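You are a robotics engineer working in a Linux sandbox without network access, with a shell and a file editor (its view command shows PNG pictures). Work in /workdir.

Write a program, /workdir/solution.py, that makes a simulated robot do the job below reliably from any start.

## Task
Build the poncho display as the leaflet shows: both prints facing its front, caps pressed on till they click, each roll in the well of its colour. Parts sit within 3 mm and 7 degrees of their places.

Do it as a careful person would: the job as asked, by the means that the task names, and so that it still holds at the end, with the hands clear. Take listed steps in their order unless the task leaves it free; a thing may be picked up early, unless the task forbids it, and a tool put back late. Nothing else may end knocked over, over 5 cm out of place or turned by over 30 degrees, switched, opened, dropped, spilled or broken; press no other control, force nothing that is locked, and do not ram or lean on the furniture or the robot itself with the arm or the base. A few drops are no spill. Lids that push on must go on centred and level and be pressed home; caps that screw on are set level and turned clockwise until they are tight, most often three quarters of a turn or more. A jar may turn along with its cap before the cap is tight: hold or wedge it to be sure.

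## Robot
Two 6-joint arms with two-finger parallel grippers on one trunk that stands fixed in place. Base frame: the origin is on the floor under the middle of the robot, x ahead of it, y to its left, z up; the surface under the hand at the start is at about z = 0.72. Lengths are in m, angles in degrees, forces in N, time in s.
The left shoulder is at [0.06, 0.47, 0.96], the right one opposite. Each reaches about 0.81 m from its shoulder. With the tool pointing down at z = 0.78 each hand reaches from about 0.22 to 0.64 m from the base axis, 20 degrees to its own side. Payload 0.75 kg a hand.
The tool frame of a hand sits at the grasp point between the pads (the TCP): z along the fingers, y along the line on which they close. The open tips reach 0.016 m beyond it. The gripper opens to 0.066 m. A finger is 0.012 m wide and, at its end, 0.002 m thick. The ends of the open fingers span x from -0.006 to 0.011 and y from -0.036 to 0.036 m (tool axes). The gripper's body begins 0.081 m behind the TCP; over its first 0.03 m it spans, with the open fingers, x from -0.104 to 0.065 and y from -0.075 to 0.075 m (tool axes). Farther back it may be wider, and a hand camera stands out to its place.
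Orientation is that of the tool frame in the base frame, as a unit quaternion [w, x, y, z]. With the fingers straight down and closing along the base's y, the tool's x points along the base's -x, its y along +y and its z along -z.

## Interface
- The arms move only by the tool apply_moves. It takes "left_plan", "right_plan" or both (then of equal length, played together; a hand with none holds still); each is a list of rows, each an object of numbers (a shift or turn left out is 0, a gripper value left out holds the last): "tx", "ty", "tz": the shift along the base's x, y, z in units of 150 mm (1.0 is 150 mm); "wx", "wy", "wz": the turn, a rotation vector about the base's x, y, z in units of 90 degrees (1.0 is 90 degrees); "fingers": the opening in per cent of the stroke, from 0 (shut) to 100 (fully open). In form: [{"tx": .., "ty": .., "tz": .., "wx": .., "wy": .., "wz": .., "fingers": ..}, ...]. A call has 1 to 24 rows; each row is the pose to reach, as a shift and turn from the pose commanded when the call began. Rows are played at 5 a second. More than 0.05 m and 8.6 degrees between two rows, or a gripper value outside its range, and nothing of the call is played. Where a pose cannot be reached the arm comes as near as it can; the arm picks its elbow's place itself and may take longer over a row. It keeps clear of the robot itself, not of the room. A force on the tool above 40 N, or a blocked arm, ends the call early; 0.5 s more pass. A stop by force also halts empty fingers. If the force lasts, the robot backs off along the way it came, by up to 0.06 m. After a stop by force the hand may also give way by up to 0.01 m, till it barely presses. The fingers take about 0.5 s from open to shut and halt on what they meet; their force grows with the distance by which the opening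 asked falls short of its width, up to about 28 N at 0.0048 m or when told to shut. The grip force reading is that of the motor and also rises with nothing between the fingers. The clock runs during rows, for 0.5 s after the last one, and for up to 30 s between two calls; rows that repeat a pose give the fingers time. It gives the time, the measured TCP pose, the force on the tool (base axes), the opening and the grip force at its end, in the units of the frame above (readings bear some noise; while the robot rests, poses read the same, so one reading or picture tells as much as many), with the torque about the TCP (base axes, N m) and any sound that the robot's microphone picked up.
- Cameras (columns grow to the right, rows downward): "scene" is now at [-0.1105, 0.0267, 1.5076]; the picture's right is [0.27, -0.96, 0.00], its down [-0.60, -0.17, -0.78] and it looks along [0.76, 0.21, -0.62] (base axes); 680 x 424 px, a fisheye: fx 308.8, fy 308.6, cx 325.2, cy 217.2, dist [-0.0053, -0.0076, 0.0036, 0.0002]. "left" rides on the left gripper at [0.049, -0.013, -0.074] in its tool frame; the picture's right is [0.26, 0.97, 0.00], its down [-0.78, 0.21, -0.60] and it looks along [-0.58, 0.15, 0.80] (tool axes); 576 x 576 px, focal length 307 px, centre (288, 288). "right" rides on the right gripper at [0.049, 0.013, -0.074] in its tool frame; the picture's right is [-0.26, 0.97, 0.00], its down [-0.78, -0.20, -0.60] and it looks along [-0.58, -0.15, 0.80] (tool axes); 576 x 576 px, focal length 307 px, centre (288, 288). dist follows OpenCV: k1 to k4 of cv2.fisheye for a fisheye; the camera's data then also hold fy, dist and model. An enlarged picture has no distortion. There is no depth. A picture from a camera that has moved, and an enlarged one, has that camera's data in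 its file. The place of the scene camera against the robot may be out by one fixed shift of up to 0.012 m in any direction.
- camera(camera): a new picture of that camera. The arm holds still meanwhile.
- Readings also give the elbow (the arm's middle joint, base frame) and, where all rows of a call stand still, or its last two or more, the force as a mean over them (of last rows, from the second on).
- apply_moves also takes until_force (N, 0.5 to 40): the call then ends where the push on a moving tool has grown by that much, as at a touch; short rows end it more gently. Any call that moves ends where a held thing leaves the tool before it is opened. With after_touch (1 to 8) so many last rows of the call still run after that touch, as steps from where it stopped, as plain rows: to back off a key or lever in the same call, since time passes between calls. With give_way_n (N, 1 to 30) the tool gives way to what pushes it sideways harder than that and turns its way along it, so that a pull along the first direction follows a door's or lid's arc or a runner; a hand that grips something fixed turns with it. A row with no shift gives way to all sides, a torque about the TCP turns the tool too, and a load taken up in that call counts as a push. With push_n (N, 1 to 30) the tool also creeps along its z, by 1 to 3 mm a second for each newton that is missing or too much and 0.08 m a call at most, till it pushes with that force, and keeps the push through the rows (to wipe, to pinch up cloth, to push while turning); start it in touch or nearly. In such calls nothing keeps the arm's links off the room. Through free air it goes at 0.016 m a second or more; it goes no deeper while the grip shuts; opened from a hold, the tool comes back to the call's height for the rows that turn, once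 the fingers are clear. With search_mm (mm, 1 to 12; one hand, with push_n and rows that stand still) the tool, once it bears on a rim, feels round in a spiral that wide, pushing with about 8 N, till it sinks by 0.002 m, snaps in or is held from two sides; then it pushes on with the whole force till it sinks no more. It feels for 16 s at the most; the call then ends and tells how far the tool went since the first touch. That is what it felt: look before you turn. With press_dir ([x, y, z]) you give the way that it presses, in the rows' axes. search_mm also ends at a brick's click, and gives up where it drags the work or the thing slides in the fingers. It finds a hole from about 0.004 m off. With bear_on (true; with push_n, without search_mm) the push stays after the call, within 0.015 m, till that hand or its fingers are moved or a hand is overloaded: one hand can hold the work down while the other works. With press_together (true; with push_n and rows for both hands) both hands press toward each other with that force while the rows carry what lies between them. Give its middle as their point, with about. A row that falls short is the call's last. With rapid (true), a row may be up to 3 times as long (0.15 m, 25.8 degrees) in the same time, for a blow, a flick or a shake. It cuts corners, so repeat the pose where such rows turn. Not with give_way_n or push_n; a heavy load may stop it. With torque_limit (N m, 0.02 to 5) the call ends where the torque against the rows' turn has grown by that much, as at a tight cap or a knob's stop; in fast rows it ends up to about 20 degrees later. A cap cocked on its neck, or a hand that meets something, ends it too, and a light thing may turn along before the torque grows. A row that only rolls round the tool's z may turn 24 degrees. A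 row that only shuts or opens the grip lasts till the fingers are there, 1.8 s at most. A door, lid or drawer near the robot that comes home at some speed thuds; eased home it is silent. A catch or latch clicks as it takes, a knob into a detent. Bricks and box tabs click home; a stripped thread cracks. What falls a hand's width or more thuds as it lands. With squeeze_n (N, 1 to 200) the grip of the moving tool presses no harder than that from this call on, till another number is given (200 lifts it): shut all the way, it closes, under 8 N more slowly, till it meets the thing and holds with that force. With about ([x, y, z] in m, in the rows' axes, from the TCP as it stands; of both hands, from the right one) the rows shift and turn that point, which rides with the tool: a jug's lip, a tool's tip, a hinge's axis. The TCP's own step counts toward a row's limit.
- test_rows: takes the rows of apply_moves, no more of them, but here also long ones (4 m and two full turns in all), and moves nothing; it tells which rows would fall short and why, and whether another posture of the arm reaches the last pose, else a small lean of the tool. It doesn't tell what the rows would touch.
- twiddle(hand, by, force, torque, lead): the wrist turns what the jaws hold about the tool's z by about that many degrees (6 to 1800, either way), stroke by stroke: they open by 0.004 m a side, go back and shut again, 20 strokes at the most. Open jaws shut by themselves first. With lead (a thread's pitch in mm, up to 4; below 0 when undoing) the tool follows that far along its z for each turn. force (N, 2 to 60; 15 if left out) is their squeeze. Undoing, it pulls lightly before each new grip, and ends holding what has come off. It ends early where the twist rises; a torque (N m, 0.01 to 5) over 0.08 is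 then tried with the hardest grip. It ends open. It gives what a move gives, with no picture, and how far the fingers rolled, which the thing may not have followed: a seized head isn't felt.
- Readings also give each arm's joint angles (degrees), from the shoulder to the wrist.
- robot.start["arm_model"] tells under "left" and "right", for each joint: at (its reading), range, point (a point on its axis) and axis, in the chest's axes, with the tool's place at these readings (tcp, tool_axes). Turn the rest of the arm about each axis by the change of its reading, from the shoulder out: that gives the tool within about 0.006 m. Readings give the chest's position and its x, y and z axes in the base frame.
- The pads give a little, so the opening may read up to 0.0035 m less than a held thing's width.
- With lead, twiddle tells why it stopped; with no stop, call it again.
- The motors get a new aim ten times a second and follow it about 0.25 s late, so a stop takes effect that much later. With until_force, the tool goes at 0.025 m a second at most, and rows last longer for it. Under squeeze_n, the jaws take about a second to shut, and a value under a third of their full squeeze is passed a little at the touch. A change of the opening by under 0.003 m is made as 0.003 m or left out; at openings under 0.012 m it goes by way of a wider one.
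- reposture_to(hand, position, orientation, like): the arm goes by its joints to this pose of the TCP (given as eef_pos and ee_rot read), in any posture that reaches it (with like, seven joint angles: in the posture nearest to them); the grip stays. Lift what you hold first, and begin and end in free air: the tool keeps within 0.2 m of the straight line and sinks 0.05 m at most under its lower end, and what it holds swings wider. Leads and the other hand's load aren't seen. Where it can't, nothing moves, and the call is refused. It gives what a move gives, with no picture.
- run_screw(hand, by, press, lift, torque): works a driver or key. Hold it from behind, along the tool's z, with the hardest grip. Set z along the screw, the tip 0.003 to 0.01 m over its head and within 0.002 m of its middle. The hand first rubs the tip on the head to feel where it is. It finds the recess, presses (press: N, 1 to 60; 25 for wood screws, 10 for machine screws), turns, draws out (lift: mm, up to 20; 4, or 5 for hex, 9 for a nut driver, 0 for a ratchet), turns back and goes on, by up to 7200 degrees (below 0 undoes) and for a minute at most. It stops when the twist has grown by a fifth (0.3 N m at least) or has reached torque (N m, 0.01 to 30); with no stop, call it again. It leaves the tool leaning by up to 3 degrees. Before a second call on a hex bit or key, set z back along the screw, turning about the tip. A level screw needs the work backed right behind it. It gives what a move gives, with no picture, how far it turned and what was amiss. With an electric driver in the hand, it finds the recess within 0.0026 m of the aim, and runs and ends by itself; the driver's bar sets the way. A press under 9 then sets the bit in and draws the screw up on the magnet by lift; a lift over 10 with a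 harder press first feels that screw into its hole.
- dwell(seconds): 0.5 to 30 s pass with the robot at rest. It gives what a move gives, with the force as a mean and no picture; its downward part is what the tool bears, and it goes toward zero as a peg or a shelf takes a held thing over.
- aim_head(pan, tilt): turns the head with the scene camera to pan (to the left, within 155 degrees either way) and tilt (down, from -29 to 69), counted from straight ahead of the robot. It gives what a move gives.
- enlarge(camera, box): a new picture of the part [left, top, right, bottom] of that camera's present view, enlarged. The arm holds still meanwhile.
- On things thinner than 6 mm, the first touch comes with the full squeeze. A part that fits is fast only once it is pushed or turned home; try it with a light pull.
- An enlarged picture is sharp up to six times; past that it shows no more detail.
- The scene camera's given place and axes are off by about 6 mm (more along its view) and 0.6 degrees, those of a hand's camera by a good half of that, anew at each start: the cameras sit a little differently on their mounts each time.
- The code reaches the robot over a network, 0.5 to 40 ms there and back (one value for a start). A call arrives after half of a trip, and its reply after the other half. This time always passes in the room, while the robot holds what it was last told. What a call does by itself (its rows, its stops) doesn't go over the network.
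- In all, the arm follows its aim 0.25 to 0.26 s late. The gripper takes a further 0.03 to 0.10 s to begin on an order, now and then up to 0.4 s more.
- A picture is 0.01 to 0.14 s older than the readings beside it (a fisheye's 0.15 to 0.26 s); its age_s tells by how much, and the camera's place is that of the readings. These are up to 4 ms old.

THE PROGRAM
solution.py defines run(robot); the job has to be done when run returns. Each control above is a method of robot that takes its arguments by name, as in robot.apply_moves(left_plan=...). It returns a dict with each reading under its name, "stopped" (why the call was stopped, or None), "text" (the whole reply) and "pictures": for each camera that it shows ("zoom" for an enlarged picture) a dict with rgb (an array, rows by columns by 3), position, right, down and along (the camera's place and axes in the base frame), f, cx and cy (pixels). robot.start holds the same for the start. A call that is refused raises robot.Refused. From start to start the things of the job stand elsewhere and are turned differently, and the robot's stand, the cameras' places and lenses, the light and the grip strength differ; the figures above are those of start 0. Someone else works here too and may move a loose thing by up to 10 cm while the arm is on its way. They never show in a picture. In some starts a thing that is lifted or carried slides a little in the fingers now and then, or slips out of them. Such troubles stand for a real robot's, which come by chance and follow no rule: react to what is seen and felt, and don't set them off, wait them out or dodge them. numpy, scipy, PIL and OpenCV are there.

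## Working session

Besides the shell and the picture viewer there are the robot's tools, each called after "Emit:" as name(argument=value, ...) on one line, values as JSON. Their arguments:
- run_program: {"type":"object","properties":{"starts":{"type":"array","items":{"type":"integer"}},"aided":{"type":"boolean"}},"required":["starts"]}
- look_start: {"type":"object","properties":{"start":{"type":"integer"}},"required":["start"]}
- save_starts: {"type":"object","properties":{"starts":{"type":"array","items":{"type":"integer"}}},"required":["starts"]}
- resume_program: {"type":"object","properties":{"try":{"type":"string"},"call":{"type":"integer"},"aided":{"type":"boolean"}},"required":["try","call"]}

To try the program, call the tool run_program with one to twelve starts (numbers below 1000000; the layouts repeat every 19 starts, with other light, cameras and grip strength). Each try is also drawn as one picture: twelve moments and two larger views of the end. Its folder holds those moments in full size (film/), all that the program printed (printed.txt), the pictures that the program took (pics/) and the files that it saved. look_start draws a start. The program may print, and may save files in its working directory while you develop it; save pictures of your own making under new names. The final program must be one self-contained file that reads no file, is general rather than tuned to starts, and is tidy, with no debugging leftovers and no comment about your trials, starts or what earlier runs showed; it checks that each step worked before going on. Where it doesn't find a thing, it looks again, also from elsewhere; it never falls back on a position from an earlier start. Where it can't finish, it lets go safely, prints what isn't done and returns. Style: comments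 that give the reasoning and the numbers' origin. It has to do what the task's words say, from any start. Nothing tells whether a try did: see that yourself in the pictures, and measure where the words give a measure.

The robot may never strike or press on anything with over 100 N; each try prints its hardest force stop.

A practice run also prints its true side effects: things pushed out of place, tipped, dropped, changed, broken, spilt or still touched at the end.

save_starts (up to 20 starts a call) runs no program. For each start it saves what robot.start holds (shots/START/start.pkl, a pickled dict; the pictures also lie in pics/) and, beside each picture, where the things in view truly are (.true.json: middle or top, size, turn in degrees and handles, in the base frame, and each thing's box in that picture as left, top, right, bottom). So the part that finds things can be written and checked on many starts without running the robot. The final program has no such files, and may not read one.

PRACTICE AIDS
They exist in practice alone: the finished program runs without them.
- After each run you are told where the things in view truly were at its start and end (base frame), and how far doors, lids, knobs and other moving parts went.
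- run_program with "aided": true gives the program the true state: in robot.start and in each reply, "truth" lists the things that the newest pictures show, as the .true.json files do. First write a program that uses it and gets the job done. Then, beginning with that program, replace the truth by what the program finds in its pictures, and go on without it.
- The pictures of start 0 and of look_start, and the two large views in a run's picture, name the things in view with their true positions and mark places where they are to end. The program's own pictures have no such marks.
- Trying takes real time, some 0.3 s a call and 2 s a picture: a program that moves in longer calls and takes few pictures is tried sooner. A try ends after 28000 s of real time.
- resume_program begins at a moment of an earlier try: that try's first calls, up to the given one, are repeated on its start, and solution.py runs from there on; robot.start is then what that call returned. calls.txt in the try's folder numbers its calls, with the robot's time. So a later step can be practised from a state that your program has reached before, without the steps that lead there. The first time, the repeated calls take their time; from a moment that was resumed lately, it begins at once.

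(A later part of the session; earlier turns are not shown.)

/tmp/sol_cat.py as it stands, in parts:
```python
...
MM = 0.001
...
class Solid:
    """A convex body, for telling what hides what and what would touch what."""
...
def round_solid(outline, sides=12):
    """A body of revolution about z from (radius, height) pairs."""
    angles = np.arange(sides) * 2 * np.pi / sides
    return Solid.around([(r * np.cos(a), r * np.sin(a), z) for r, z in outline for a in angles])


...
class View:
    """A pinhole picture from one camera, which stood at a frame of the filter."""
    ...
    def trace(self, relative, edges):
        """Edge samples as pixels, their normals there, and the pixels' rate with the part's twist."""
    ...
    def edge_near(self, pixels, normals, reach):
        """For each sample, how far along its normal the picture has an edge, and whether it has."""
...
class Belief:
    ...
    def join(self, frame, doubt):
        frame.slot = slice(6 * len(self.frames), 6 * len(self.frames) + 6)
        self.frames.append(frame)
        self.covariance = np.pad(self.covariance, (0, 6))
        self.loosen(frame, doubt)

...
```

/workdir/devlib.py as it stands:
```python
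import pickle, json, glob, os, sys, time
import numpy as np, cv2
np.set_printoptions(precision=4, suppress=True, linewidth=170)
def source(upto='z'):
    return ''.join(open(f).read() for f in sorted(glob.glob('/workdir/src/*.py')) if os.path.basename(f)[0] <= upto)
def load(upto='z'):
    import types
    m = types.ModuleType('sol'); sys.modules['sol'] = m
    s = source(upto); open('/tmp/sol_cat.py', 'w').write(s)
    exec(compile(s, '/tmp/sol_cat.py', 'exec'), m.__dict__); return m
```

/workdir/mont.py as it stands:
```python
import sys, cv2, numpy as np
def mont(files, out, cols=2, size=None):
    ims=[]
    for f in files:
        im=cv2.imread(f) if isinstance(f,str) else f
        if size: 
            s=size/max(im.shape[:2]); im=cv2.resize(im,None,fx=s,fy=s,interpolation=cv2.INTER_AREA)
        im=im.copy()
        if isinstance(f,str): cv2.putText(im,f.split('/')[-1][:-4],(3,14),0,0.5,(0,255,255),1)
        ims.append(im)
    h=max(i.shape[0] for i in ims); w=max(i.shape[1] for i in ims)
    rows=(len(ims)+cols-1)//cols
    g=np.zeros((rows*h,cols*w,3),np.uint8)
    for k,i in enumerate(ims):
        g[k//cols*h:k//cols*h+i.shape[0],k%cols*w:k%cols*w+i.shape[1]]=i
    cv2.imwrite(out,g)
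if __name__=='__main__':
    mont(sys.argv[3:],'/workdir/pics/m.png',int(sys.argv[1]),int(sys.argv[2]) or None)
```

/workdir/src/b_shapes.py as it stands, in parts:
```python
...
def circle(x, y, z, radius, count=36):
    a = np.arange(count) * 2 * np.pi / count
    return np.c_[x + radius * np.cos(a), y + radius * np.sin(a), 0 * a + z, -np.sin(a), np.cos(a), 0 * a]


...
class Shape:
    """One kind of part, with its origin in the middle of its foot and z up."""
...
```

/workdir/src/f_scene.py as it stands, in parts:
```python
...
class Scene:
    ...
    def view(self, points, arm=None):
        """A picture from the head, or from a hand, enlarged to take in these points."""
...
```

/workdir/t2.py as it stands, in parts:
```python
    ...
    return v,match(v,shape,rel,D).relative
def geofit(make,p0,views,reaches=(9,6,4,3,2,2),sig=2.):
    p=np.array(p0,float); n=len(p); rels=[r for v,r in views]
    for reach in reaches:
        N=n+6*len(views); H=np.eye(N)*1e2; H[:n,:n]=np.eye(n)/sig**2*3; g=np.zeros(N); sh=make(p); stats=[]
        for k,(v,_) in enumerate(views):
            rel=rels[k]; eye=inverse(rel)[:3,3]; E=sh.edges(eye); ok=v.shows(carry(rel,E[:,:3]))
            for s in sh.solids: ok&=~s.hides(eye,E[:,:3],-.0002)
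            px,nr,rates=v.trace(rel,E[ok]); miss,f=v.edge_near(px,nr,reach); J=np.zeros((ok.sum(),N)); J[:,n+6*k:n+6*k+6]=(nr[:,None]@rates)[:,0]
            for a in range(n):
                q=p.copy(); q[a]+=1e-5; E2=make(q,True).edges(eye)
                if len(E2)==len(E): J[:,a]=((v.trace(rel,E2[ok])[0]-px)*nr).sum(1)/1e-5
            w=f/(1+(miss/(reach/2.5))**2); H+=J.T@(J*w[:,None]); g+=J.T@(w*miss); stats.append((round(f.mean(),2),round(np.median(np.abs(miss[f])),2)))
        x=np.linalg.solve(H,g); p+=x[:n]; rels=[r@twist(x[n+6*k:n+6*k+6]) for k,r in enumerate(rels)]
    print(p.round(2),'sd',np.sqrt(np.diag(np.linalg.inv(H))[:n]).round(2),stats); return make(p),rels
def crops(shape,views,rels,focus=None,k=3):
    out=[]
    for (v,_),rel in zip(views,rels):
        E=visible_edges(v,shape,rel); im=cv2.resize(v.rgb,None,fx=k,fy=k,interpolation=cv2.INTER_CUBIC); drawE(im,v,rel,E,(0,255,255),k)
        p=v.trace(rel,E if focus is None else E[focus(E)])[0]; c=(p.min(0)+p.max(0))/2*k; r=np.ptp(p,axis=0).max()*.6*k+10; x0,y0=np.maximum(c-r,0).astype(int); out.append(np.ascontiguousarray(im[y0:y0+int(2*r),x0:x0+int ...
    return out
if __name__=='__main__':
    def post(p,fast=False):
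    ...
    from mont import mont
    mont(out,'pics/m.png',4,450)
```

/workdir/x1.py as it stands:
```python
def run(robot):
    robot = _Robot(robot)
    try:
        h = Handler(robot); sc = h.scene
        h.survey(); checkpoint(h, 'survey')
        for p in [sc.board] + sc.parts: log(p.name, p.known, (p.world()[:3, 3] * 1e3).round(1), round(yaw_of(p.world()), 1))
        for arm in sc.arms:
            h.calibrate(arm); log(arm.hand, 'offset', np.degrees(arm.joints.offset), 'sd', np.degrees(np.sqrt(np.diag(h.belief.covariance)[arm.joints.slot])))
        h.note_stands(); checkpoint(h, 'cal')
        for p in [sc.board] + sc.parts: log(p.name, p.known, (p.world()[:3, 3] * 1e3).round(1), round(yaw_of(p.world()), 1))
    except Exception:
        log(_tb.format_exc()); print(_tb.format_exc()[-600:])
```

```bash
cd /workdir; cat > rep.py <<'E'
from devlib import *
from mont import mont
S=load('f'); globals().update({k:v for k,v in S.__dict__.items() if not k.startswith('__')})
class Eye:
    def __init__(s,T): s.T=T
    def world(s): return s.T
def read(run):
    f=open(glob.glob(f'/workdir/runs/{run}*/dev.pkl')[0],'rb'); V={}; F=[]; M=[]
    while True:
        try: e=pickle.load(f)
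        except Exception: break
        if e[0]=='view': V[e[1]]=e
        elif e[0]=='fit': F.append(e)
        else: M.append(e)
    return V,F,M
def mkview(e):
    rgb=cv2.imdecode(np.frombuffer(e[4],np.uint8),1)[...,::-1]
    return View(dict(rgb=np.ascontiguousarray(rgb),f=e[5],cx=e[6][0]+.5,cy=e[6][1]+.5),Eye(e[7]))
def covers_of(f): return [(Solid(c.astype(float),p.astype(float)),g) for c,p,g in f[9]]
def overlay(V,F,no,size=500,crop=False,name=None):
    v=mkview(V[no]); k=size/v.size[0]; box=(0,0,v.size[0])
    fs=[f for f in F if f[1]==no and len(f[8]) and (name is None or name in f[2])]
    if crop and fs:
        p=v.trace(fs[-1][6],fs[-1][8].astype(float))[0]; r=np.ptp(p,axis=0).max()*.6+8; c=(p.min(0)+p.max(0))/2; box=(c[0]-r,c[1]-r,2*r); k=size/box[2]
    A=np.array([[k,0,(.5-box[0])*k-.5],[0,k,(.5-box[1])*k-.5]])
    src=v.rgb if k>=1 else cv2.GaussianBlur(v.rgb,(0,0),.4/k)
    im=cv2.warpAffine(src,A,(size,size),flags=cv2.INTER_LINEAR)
    for f in fs:
        p,n,_=v.trace(f[6],f[8].astype(float)); miss,ok=v.edge_near(p,n,2); ok&=np.abs(miss)<1.3
        for (x,y),o in zip(p@A[:,:2].T+A[:,2],ok): cv2.circle(im,(int(x*16),int(y*16)),14,(0,255,255) if o else (255,0,255),-1,cv2.LINE_AA,4)
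    cv2.putText(im,f"v{no} "+' '.join(f"{f[2][:4]}{f[7]:.2f}" for f in fs),(3,14),0,.45,(255,255,0),1)
    return np.ascontiguousarray(im[...,::-1])
if __name__=='__main__':
    # rep.py run cols size v1 v2c run2:v3 ...
    run=sys.argv[1]; V,F,M=read(run); out=[]
    for a in sys.argv[4:]:
        if ':' in a: run,a=a.split(':'); V,F,M=read(run)
        out.append(overlay(V,F,int(a.rstrip('cn')),int(sys.argv[3]),a.endswith('c'),'none' if a.endswith('n') else None))
    mont(out,'/workdir/pics/m.png',int(sys.argv[2]))
E
cat > t4.py <<'E'
from rep import *
src=open('t2.py').read(); exec(src[src.index('def geofit'):src.index("if __name__")])
def drawE(im,view,rel,E,col=(255,255,0),k=1):
    for (x,y) in view.trace(rel,E)[0]: cv2.circle(im,(int(((x+.5)*k-.5)*16),int(((y+.5)*k-.5)*16)),18,col,-1,cv2.LINE_AA,4)
V,F,M=read('010_start5')
views=[(mkview(V[f[1]]),f[6]) for f in F if 'roll' in f[2]]
def roll(p,fast=False):
    z1,z2,zs,rt,ri=p*MM; o=((.019,.014),(.019,zs),(rt,.095))
    return Shape([] if fast else [round_solid(o,24)],np.vstack([circle(0,0,z1,.019),circle(0,0,z2,.019),circle(0,0,.095,rt)]),None,outline=o)
sh,rels=geofit(roll,[30,62,91,16,10],views,(14,9,6,4,3,2,2))
out=crops(sh,views[:3],rels,k=2)+[overlay(V,F,n,400) for n in (1,11,12,15,16)]
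mont(out,'pics/m.png',4,400)
E
python3 t4.py | sed 's/np.float64//g'
```

```text
[40.06 68.06 89.67 14.91 10.  ] sd [0.39 0.17 0.35 0.1  1.15] [((0.91), (0.36)), ((0.93), (0.24)), ((0.92), (0.31)), ((0.86), (0.34)), ((0.89), (0.28)), ((0.91), (0.29))]
```

View /workdir/pics/m.png

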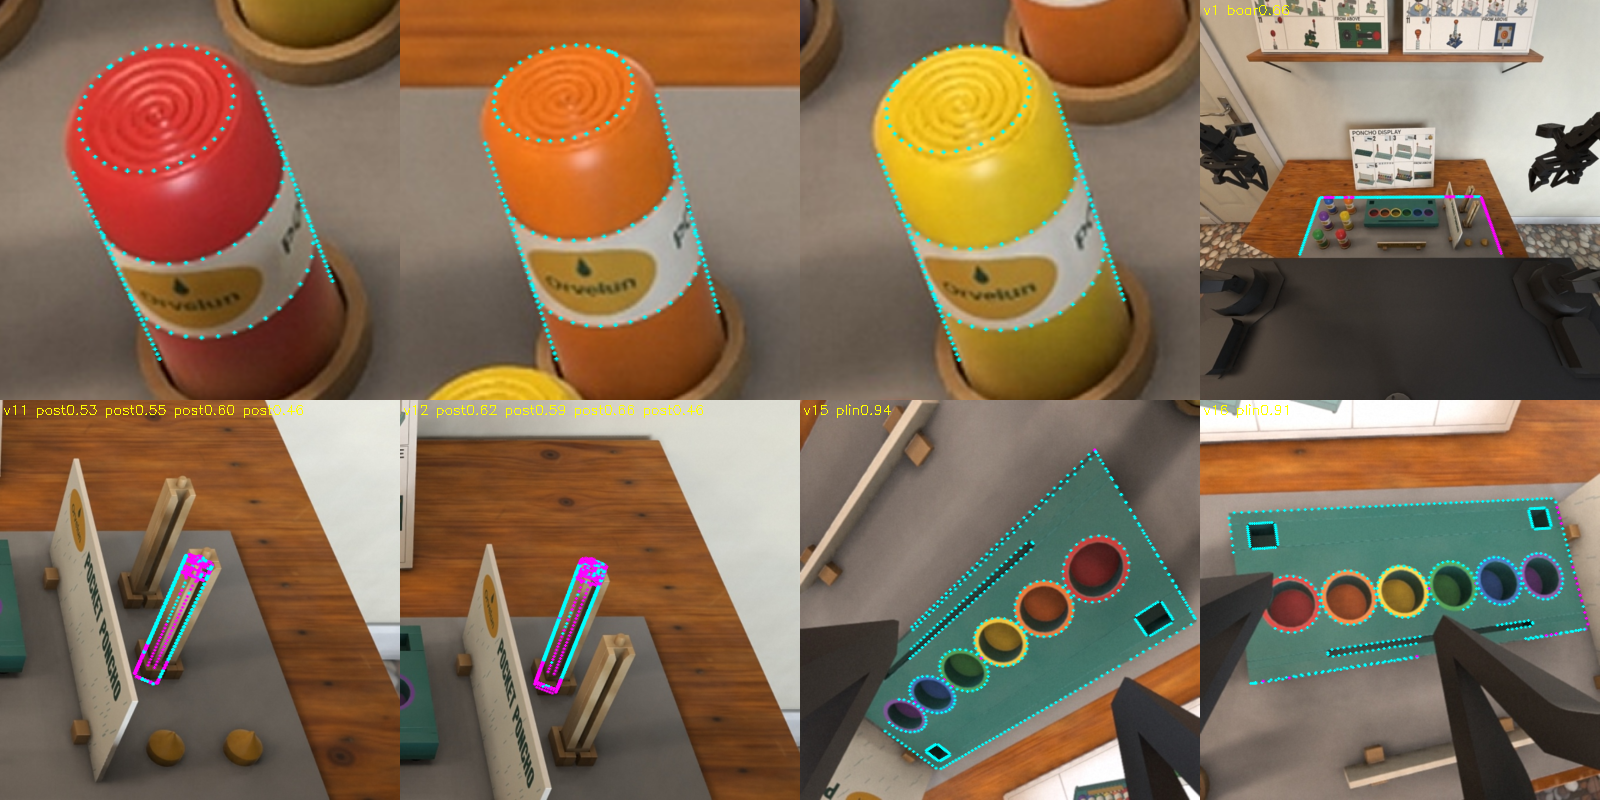

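```bash
cd /workdir; ls; wc -l src/*.py dev.py x1.py; cat build.sh
```

```text
__pycache__
a1.py
a2.py
a5.py
a6.py
build.sh
cal.pkl
col.py
dev.py
devlib.py
e1.py
e2.py
e3.py
e4.py
e5.py
explib.py
fake.py
kin.py
mont.py
pics
rect.py
rep.py
runs
shots
solution.py
src
start0
t1.py
t2.py
t3.py
t4.py
use.sh
vis0.py
x1.py
  263 src/a_geometry.py
  136 src/b_shapes.py
  227 src/c_vision.py
  111 src/d_belief.py
  136 src/e_arm.py
  157 src/f_scene.py
  281 src/g_plan.py
  119 src/h_handling.py
   63 dev.py
   12 x1.py
 1505 total
#!/bin/sh
# build.sh            -> final program;   build.sh X.py -> with dev hooks and experiment X.py
cd /workdir
if [ -z "$1" ]; then cat src/*.py > solution.py; else cat src/*.py dev.py "$1" > solution.py; fi
python3 -m py_compile solution.py && wc -l solution.py
```

```bash
cd /workdir; cat src/a_geometry.py src/b_shapes.py
```

```text
"""Builds the poncho display in the leaflet's order: posts, sign, caps, strip, rolls.

The arms are soft and their readings are degrees off, while the fits have half a millimetre of
play. So one Kalman filter holds the errors of the arms and cameras together with the poses of
all parts, and is fed by matching the parts' edges in the pictures. A planner picks hand and
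grip for each part, and sets a part down for a new grip where no single grip will do.

Lengths are in metres. Poses are 4 x 4 matrices; a small change of pose is a twist, a shift
followed by a rotation vector. Angles are in radians, but for the turn_* helpers and leans.
"""
import itertools
from dataclasses import dataclass, field

import cv2
import numpy as np
from scipy.sparse.csgraph import dijkstra
from scipy.spatial import ConvexHull
from scipy.spatial.transform import Rotation

MM = 0.001
DEG = np.pi / 180


class Trouble(Exception):
    """A step did not work out; the text says what was seen or felt."""


# ---------------------------------------------------------------------------------- poses

def spin(vector):
    vector = np.asarray(vector, float)
    return Rotation.from_rotvec(vector.reshape(-1, 3)).as_matrix().reshape(vector.shape + (3,))


def pose(rotation, place):
    rotation, place = np.asarray(rotation, float), np.asarray(place, float)
    result = np.zeros(np.broadcast_shapes(rotation.shape[:-2], place.shape[:-1]) + (4, 4))
    result[..., :3, :3], result[..., :3, 3], result[..., 3, 3] = rotation, place, 1
    return result


def shift(x=0.0, y=0.0, z=0.0):
    return pose(np.eye(3), np.stack(np.broadcast_arrays(x, y, z), -1))


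def turn(axis, degrees):
    return pose(spin(np.multiply.outer(np.radians(degrees), axis)), np.zeros(3))


def turn_x(degrees):
    return turn((1, 0, 0), degrees)


def turn_y(degrees):
    return turn((0, 1, 0), degrees)


def turn_z(degrees):
    return turn((0, 0, 1), degrees)


def inverse(frame):
    back = np.swapaxes(frame[..., :3, :3], -1, -2)
    return pose(back, -(back @ frame[..., :3, 3:])[..., 0])


def carry(frame, points):
    """The points, given in a frame (or in each of a stack of frames), in that frame's parent."""
    return points @ np.swapaxes(frame[..., :3, :3], -1, -2) + frame[..., None, :3, 3]


def twist(change):
    return pose(spin(change[..., 3:]), change[..., :3])


def untwist(frame):
    turns = Rotation.from_matrix(frame[..., :3, :3].reshape(-1, 3, 3)).as_rotvec()
    return np.concatenate([frame[..., :3, 3], turns.reshape(frame.shape[:-2] + (3,))], -1)


def adjoint(frame):
    """Takes a twist given in a frame to that frame's parent."""
    rotation, result = frame[:3, :3], np.zeros((6, 6))
    result[:3, :3] = result[3:, 3:] = rotation
    result[:3, 3:] = np.cross(frame[:3, 3], rotation.T).T
    return result


def apart(first, second):
    """Distance and angle between two poses."""
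    change = untwist(inverse(first) @ second)
    return np.linalg.norm(change[..., :3], axis=-1), np.linalg.norm(change[..., 3:], axis=-1)


def between(first, second, shares):
    """Poses on the straight way from one pose to another."""
    return first @ twist(np.multiply.outer(shares, untwist(inverse(first) @ second)))


def yaw_of(frame):
    return np.degrees(np.arctan2(frame[1, 0], frame[0, 0]))


def tilt_of(frame):
    return np.degrees(np.arccos(np.clip(frame[2, 2], -1, 1)))


def wrapped(degrees, period=360):
    return (degrees + period / 2) % period - period / 2


def unit(vectors):
    return vectors / (np.linalg.norm(vectors, axis=-1, keepdims=True) + 1e-12)


def spread(shifts, turns):
    """Covariance of a pose from standard deviations in millimetres and degrees."""
    return np.diag(np.r_[np.ones(3) * shifts * MM, np.ones(3) * turns * DEG] ** 2)


# --------------------------------------------------------------------------------- solids

@dataclass
class Solid:
    """A convex body, for telling what hides what and what would touch what."""
    corners: np.ndarray
    planes: np.ndarray

    @classmethod
    def around(cls, points):
        points = np.array(points, float)
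        hull = ConvexHull(points)
        return cls(points[hull.vertices], np.unique(hull.equations.round(6), axis=0))

    def at(self, frame):
        return Solid(carry(frame, self.corners), self.planes @ inverse(frame))

    def gap(self, points):
        """Distance of points from the body; near its edges a little less than the truth."""
        return (self.planes[:, :3] @ points.T + self.planes[:, 3:]).max(0)

    def hides(self, eye, points, grown):
        """Which of the points the body, grown by a margin, hides from an eye."""
        start = self.planes[:, :3] @ eye + self.planes[:, 3] - grown
        rate = self.planes[:, :3] @ (points - eye).T
        share = -start[:, None] / np.where(np.abs(rate) < 1e-12, 1e-12, rate)
        enters = np.where(rate < 0, share, 0).max(0)
        leaves = np.where(rate < 0, 1, share).min(0)
        return np.maximum(enters, 0) < np.minimum(leaves, 1)

    def skin(self, step):
        """Points on the surface, about a step apart, with all corners among them."""
        points = []
        for a, b, c in self.corners[ConvexHull(self.corners).simplices]:
            count = int(max(np.linalg.norm([a - b, b - c, c - a], axis=1)) / step * 2) + 1
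            points += [a + (b - a) * i / count + (c - a) * j / count
                       for i in range(count + 1) for j in range(count + 1 - i)]
        points = np.array(points)
        on_faces = (np.abs(self.planes[:, :3] @ points.T + self.planes[:, 3:]) < 1e-5).sum(0)
        points = np.vstack([self.corners, points[np.argsort(-on_faces, kind='stable')]])
        kept, free = [], np.ones(len(points), bool)
        for index, point in enumerate(points):
            if free[index] or index < len(self.corners):
                kept.append(point)
                free &= np.linalg.norm(points - point, axis=1) > 0.8 * step
        return np.array(kept)


def block(xs, ys, zs):
    return Solid.around(list(itertools.product(xs, ys, zs)))


def round_solid(outline, sides=12):
    """A body of revolution about z from (radius, height) pairs."""
    angles = np.arange(sides) * 2 * np.pi / sides
    return Solid.around([(r * np.cos(a), r * np.sin(a), z) for r, z in outline for a in angles])


def both(value):
    return -value, value


# ------------------------------------------------------------------------------- the arms

# Link lengths and joint ranges as robot.start["arm_model"] gives them; its third joint is fixed.
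SIDE = {'left': 1, 'right': -1}
UPPER_ARM = np.array([0.05955, 0.0, 0.3])
FOREARM, HAND = 0.3, 0.19974
LOWEST = np.radians([-175, -104, 2, -175, 0, -175])
HIGHEST = np.radians([175, 70, 178, 175, 126, 175])


def shoulder(hand):
    return np.array([0.06, 0.47 * SIDE[hand], 0.96])


def links(hand, joints):
    """The frame after each of the six joints; the last one is the tool's."""
    q, sign = np.degrees(np.moveaxis(joints, -1, 0)), -SIDE[hand]
    steps = [shift(*shoulder(hand)) @ turn_z(sign * q[0]), turn_y(q[1]),
             shift(*UPPER_ARM) @ turn_y(q[2]), turn_z(sign * q[3]),
             shift(z=FOREARM) @ turn_y(q[4]), turn_z(sign * q[5]) @ shift(z=HAND)]
    return list(itertools.accumulate(steps, np.matmul))


def tool_at(hand, joints):
    return links(hand, joints)[-1]


def jacobian(hand, joints):
    """The twist of the tool, in the base frame, for a turn of each joint."""
    frames, sign = links(hand, joints), -SIDE[hand]
    axes = [sign * f[:3, 2] if k in (0, 3, 5) else f[:3, 1] for k, f in enumerate(frames)]
    return np.array([np.r_[np.cross(f[:3, 3], axis), axis] for f, axis in zip(frames, axes)]).T


def joints_for(hand, tool):
    """The joints for a tool pose (elbow up, wrist bent forward) and the shoulder-to-wrist span."""
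    wrist = tool[..., :3, 3] - HAND * tool[..., :3, 2] - shoulder(hand)
    span, upper = np.linalg.norm(wrist, axis=-1), np.linalg.norm(UPPER_ARM)
    crank = np.arctan2(UPPER_ARM[0], UPPER_ARM[2])
    bend = np.arccos(np.clip((span ** 2 - upper ** 2 - FOREARM ** 2) / (2 * upper * FOREARM), -1, 1))
    swing = np.arctan2(wrist[..., 1], wrist[..., 0])
    lift = (np.arctan2(np.hypot(wrist[..., 0], wrist[..., 1]), wrist[..., 2]) - crank
            - np.arctan2(FOREARM * np.sin(bend), upper + FOREARM * np.cos(bend)))
    rest = inverse(turn_z(swing / DEG) @ turn_y((lift + bend + crank) / DEG)) @ tool
    sign = -SIDE[hand]
    return np.stack([sign * swing, lift, bend + crank,
                     sign * np.arctan2(rest[..., 1, 2], rest[..., 0, 2]),
                     np.arccos(np.clip(rest[..., 2, 2], -1, 1)),
                     sign * np.arctan2(rest[..., 2, 1], -rest[..., 2, 0])], -1), span


def attitude(heading, lean, rolled=False):
    """The tool leaning from straight down toward a heading, its jaws level.

    The hand camera is on the lower side, or on the upper one if the tool is rolled over."""
    return turn_z(heading) @ turn_y(180 - np.asarray(lean)) @ turn_z(180 * np.asarray(rolled))


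# The gripper in the tool frame: the task's figures, and the rest as the scene camera shows it.
STROKE, TIP = 0.066, 0.016
FINGER = Solid.around([(x, y, z) for xs, thick, z in (((-0.006, 0.011), 0.003, TIP),
                                                      ((-0.020, 0.030), 0.033, -0.055),
                                                      ((-0.020, 0.030), 0.036, -0.081))
                       for x in xs for y in (0, thick)])
MIRROR = np.diag([1.0, -1.0, 1.0, 1.0])
HOUSING = [
    Solid.around([(x, y, z) for z in (-0.081, -0.105) for wide, long in ((0.02, 0.075), (0.032, 0.04))
                  for x in both(wide) for y in both(long)]),
    block((0.030, 0.068), both(0.026), (-0.066, -0.100)),
    block((-0.104, -0.030), both(0.023), (-0.081, -0.135)),
    block(both(0.035), both(0.04), (-0.105, -0.23)),
]
UPPER_SOLID = block((-0.035, 0.095), both(0.04), (-0.03, 0.33))
FORE_SOLID = block(both(0.032), both(0.036), (0.0, 0.31))
# The robot's own platform, and the turrets that the arms stand on.
TRUNK = [block((-0.4, 0.184), both(0.62), (0.5, 0.833))] + [
    block((-0.04, 0.15), (0.37 * side, 0.57 * side), (0.8, 1.0)) for side in SIDE.values()]


def fingers(opening):
    return [FINGER.at(side @ shift(y=opening / 2)) for side in (np.eye(4), MIRROR)]


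# ------------------------------------------------------------------------------ the parts

# All sizes are measured on the parts. The board's top is the floor that everything stands on.
BOARD_TOP, TABLE_TOP, PLINTH_HIGH = 0.729, 0.720, 0.040
# In the plinth's frame: origin in the middle of its top, x along it, the front toward -y.
SOCKETS = [(x, 0.050, -0.020) for x in both(0.140)]
WELLS = [(0.05 * k - 0.125, -0.012, -0.022) for k in range(6)]
SLOT = (0.0, -0.058, -0.012)
# In a post's frame: origin in the middle of its foot, the groove toward +x.
POST_HIGH, GROOVE_FLOOR, PEG_X, PEG_HIGH = 0.158, 0.020, -0.0025, 0.009

# Hue, its tolerance, and the ranges of saturation and brightness with the board's grey as 1.
COLOURS = {
    'grey': (0, 400, (-1, 0.17), (0.62, 1.45)),
    'teal': (174, 16, (0.28, 0.75), (0.25, 2.0)),
    'cream': (0, 400, (-1, 0.26), (1.05, 9)),
    'wood': (37, 14, (0.15, 0.52), (0.8, 9)),
    'ochre': (39, 6, (0.5, 0.92), (0.25, 1.9)),
    'red': (0, 13, (0.45, 2), (0.5, 9)),
    'orange': (26, 8, (0.5, 2), (0.7, 9)),
    'yellow': (51, 8, (0.45, 2), (0.8, 9)),
    'green': (127, 22, (0.35, 2), (0.4, 9)),
    'blue': (220, 16, (0.4, 2), (0.4, 9)),
    'purple': (272, 22, (0.35, 2), (0.4, 9)),
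}
ROLL_COLOURS = ['red', 'orange', 'yellow', 'green', 'blue', 'purple']


def line(*corners, step=0.003):
    """Samples along a chain of straight edges, as rows of point and direction."""
    rows = []
    for start, end in itertools.pairwise(np.array(corners, float)):
        length = np.linalg.norm(end - start)
        count = max(2, int(length / step))
        # The last millimetres are left out: at a corner the next edge blurs this one.
        shares = 0.5 + ((np.arange(count) + 0.5) / count - 0.5) * max(0.5, 1 - 0.003 / length)
        rows.append(np.c_[start + np.outer(shares, end - start), np.tile(unit(end - start), (count, 1))])
    return np.vstack(rows)


def rectangle(x, y, z, long, wide, step=0.003):
    return line(*[(x + a * long / 2, y + b * wide / 2, z)
                  for a, b in ((-1, -1), (1, -1), (1, 1), (-1, 1), (-1, -1))], step=step)


def box_edges(long, wide, low, high, step=0.003):
    return np.vstack([rectangle(0, 0, z, long, wide, step) for z in (low, high)] + [
        line((x, y, low), (x, y, high), step=step) for x in both(long / 2) for y in both(wide / 2)])


def circle(x, y, z, radius, count=36):
    a = np.arange(count) * 2 * np.pi / count
    return np.c_[x + radius * np.cos(a), y + radius * np.sin(a), 0 * a + z, -np.sin(a), np.cos(a), 0 * a]


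def lattice(xs, ys, zs):
    return np.array(list(itertools.product(xs, ys, zs)), float)


@dataclass(eq=False)
class Shape:
    """One kind of part, with its origin in the middle of its foot and z up."""
    solids: list
    creases: np.ndarray             # sharp edges
    coloured: np.ndarray            # points that show the part's colour from any side
    outline: tuple = ()             # (radius, height) along a round part's wall
    width: float = 0.0              # between the jaws
    opening: float = 0.0            # of the jaws on the way to and from it
    high: float = 0.0
    stand: list = field(default_factory=list)   # what holds it on the board

    def edges(self, eye):
        """The creases, and the contour that a round wall shows to an eye in the part's frame."""
        if not self.outline:
            return self.creases
        wall = line(*[(r, 0, z) for r, z in self.outline], step=0.002)
        r, z, out, up = wall[:, 0], wall[:, 2], wall[:, 5], -wall[:, 3]
        cosine = (r - up * (eye[2] - z) / np.maximum(out, 1e-6)) / max(np.hypot(*eye[:2]), 1e-6)
        rows = [self.creases]
        for side in (-1, 1):
            a = np.arctan2(eye[1], eye[0]) + side * np.arccos(np.clip(cosine, -1, 1))
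            points = np.c_[r * np.cos(a), r * np.sin(a), z]
            normals = np.c_[out * np.cos(a), out * np.sin(a), up]
            rows.append(np.c_[points, unit(np.cross(normals, points - eye))][np.abs(cosine) < 0.97])
        return np.vstack(rows)


def plate(long, high, feet, colour_heights):
    """A 5 mm plate along x with its print toward -y, between two pairs of blocks."""
    return Shape([block(both(long / 2), both(0.0025), (0, high))], box_edges(long, 0.005, 0, high),
                 lattice(np.linspace(-0.45, 0.45, 13) * long, [0], colour_heights),
                 width=0.005, opening=0.026, high=high,
                 stand=[block((x - 0.009, x + 0.009), both(0.02), (0, 0.018)) for x in both(feet)])


def post_edges():
    half, lip, flare, back = 0.011, 0.00315, 0.006, 0.003
    rows = [rectangle(0, 0, 0, 0.022, 0.022), circle(PEG_X, 0, POST_HIGH + PEG_HIGH, 0.0028, 10),
            line(*[(x, y, POST_HIGH) for x, y in ((half, flare), (half, half), (-half, half), (-half, -half),
                                                  (half, -half), (half, -flare))], step=0.002),
            line((back, -half, POST_HIGH), (back, half, POST_HIGH), step=0.002)]
    rows += [line((x, y, 0), (x, y, POST_HIGH), step=0.005) for x in both(half) for y in both(half)]
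    for side in (-1, 1):
        rows += [line((half, side * lip, GROOVE_FLOOR), (half, side * lip, POST_HIGH - 0.007), step=0.005),
                 line((half, side * lip, POST_HIGH - 0.007), (half, side * flare, POST_HIGH),
                      (back, side * flare, POST_HIGH), step=0.002)]
    return np.vstack(rows)


BOARD = Shape([block(both(0.42), both(0.17), (-0.009, 0))], rectangle(0, 0, 0, 0.84, 0.34, 0.008),
              lattice(np.linspace(-0.4, 0.4, 11), np.linspace(-0.15, 0.15, 5), [0]))
PLINTH = Shape(
    [block(both(0.165), both(0.072), (-0.028, 0))],
    np.vstack([box_edges(0.330, 0.144, -0.028, 0, 0.006), rectangle(*SLOT[:2], 0, 0.202, 0.0058, 0.005)]
              + [circle(x, y, 0, 0.0244, 28) for x, y, _ in WELLS]
              + [rectangle(x, y, 0, 0.0228, 0.0228, 0.002) for x, y, _ in SOCKETS]),
    lattice(np.linspace(-0.155, 0.155, 12), (-0.045, 0.025, 0.067), [0]))
SIGN = plate(0.272, 0.136, 0.085, (0.025, 0.045, 0.128))
STRIP = plate(0.200, 0.040, 0.070, (0.010, 0.031))
POST = Shape([block(both(0.011), both(0.011), (0, POST_HIGH)),
              round_solid([(0.004, POST_HIGH), (0.003, POST_HIGH + PEG_HIGH)], 8).at(shift(PEG_X))],
             post_edges(), lattice(both(0.007), both(0.007), np.linspace(0.03, 0.155, 8)),
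             width=0.022, opening=0.046, high=POST_HIGH + PEG_HIGH,
             stand=[block(both(0.019), both(0.019), (0, 0.018))])
CAP = Shape([round_solid([(0.015, 0), (0.015, 0.012)]), round_solid([(0.011, 0.012), (0.001, 0.034)], 8)],
            np.vstack([circle(0, 0, 0, 0.015), circle(0, 0, 0.0118, 0.015)]),
            np.vstack([circle(0, 0, 0.006, 0.011, 10)[:, :3], lattice([0], [0], (0.008, 0.015, 0.022))]),
            outline=((0.015, 0), (0.015, 0.012), (0.0073, 0.022), (0.0038, 0.027), (0.0012, 0.034)),
            width=0.030, opening=0.054, high=0.034)
ROLL = Shape([round_solid([(0.019, 0), (0.019, 0.091), (0.016, 0.095)])],
             np.vstack([circle(0, 0, z, 0.019) for z in (0.0, 0.035, 0.065)] + [circle(0, 0, 0.094, 0.0175)]),
             np.vstack([circle(0, 0, z, 0.012, 8)[:, :3] for z in (0.012, 0.085, 0.092)]),
             outline=((0.019, 0), (0.019, 0.091)), width=0.038, opening=0.058, high=0.095,
             stand=[round_solid([(0.026, 0), (0.026, 0.010)])])
```

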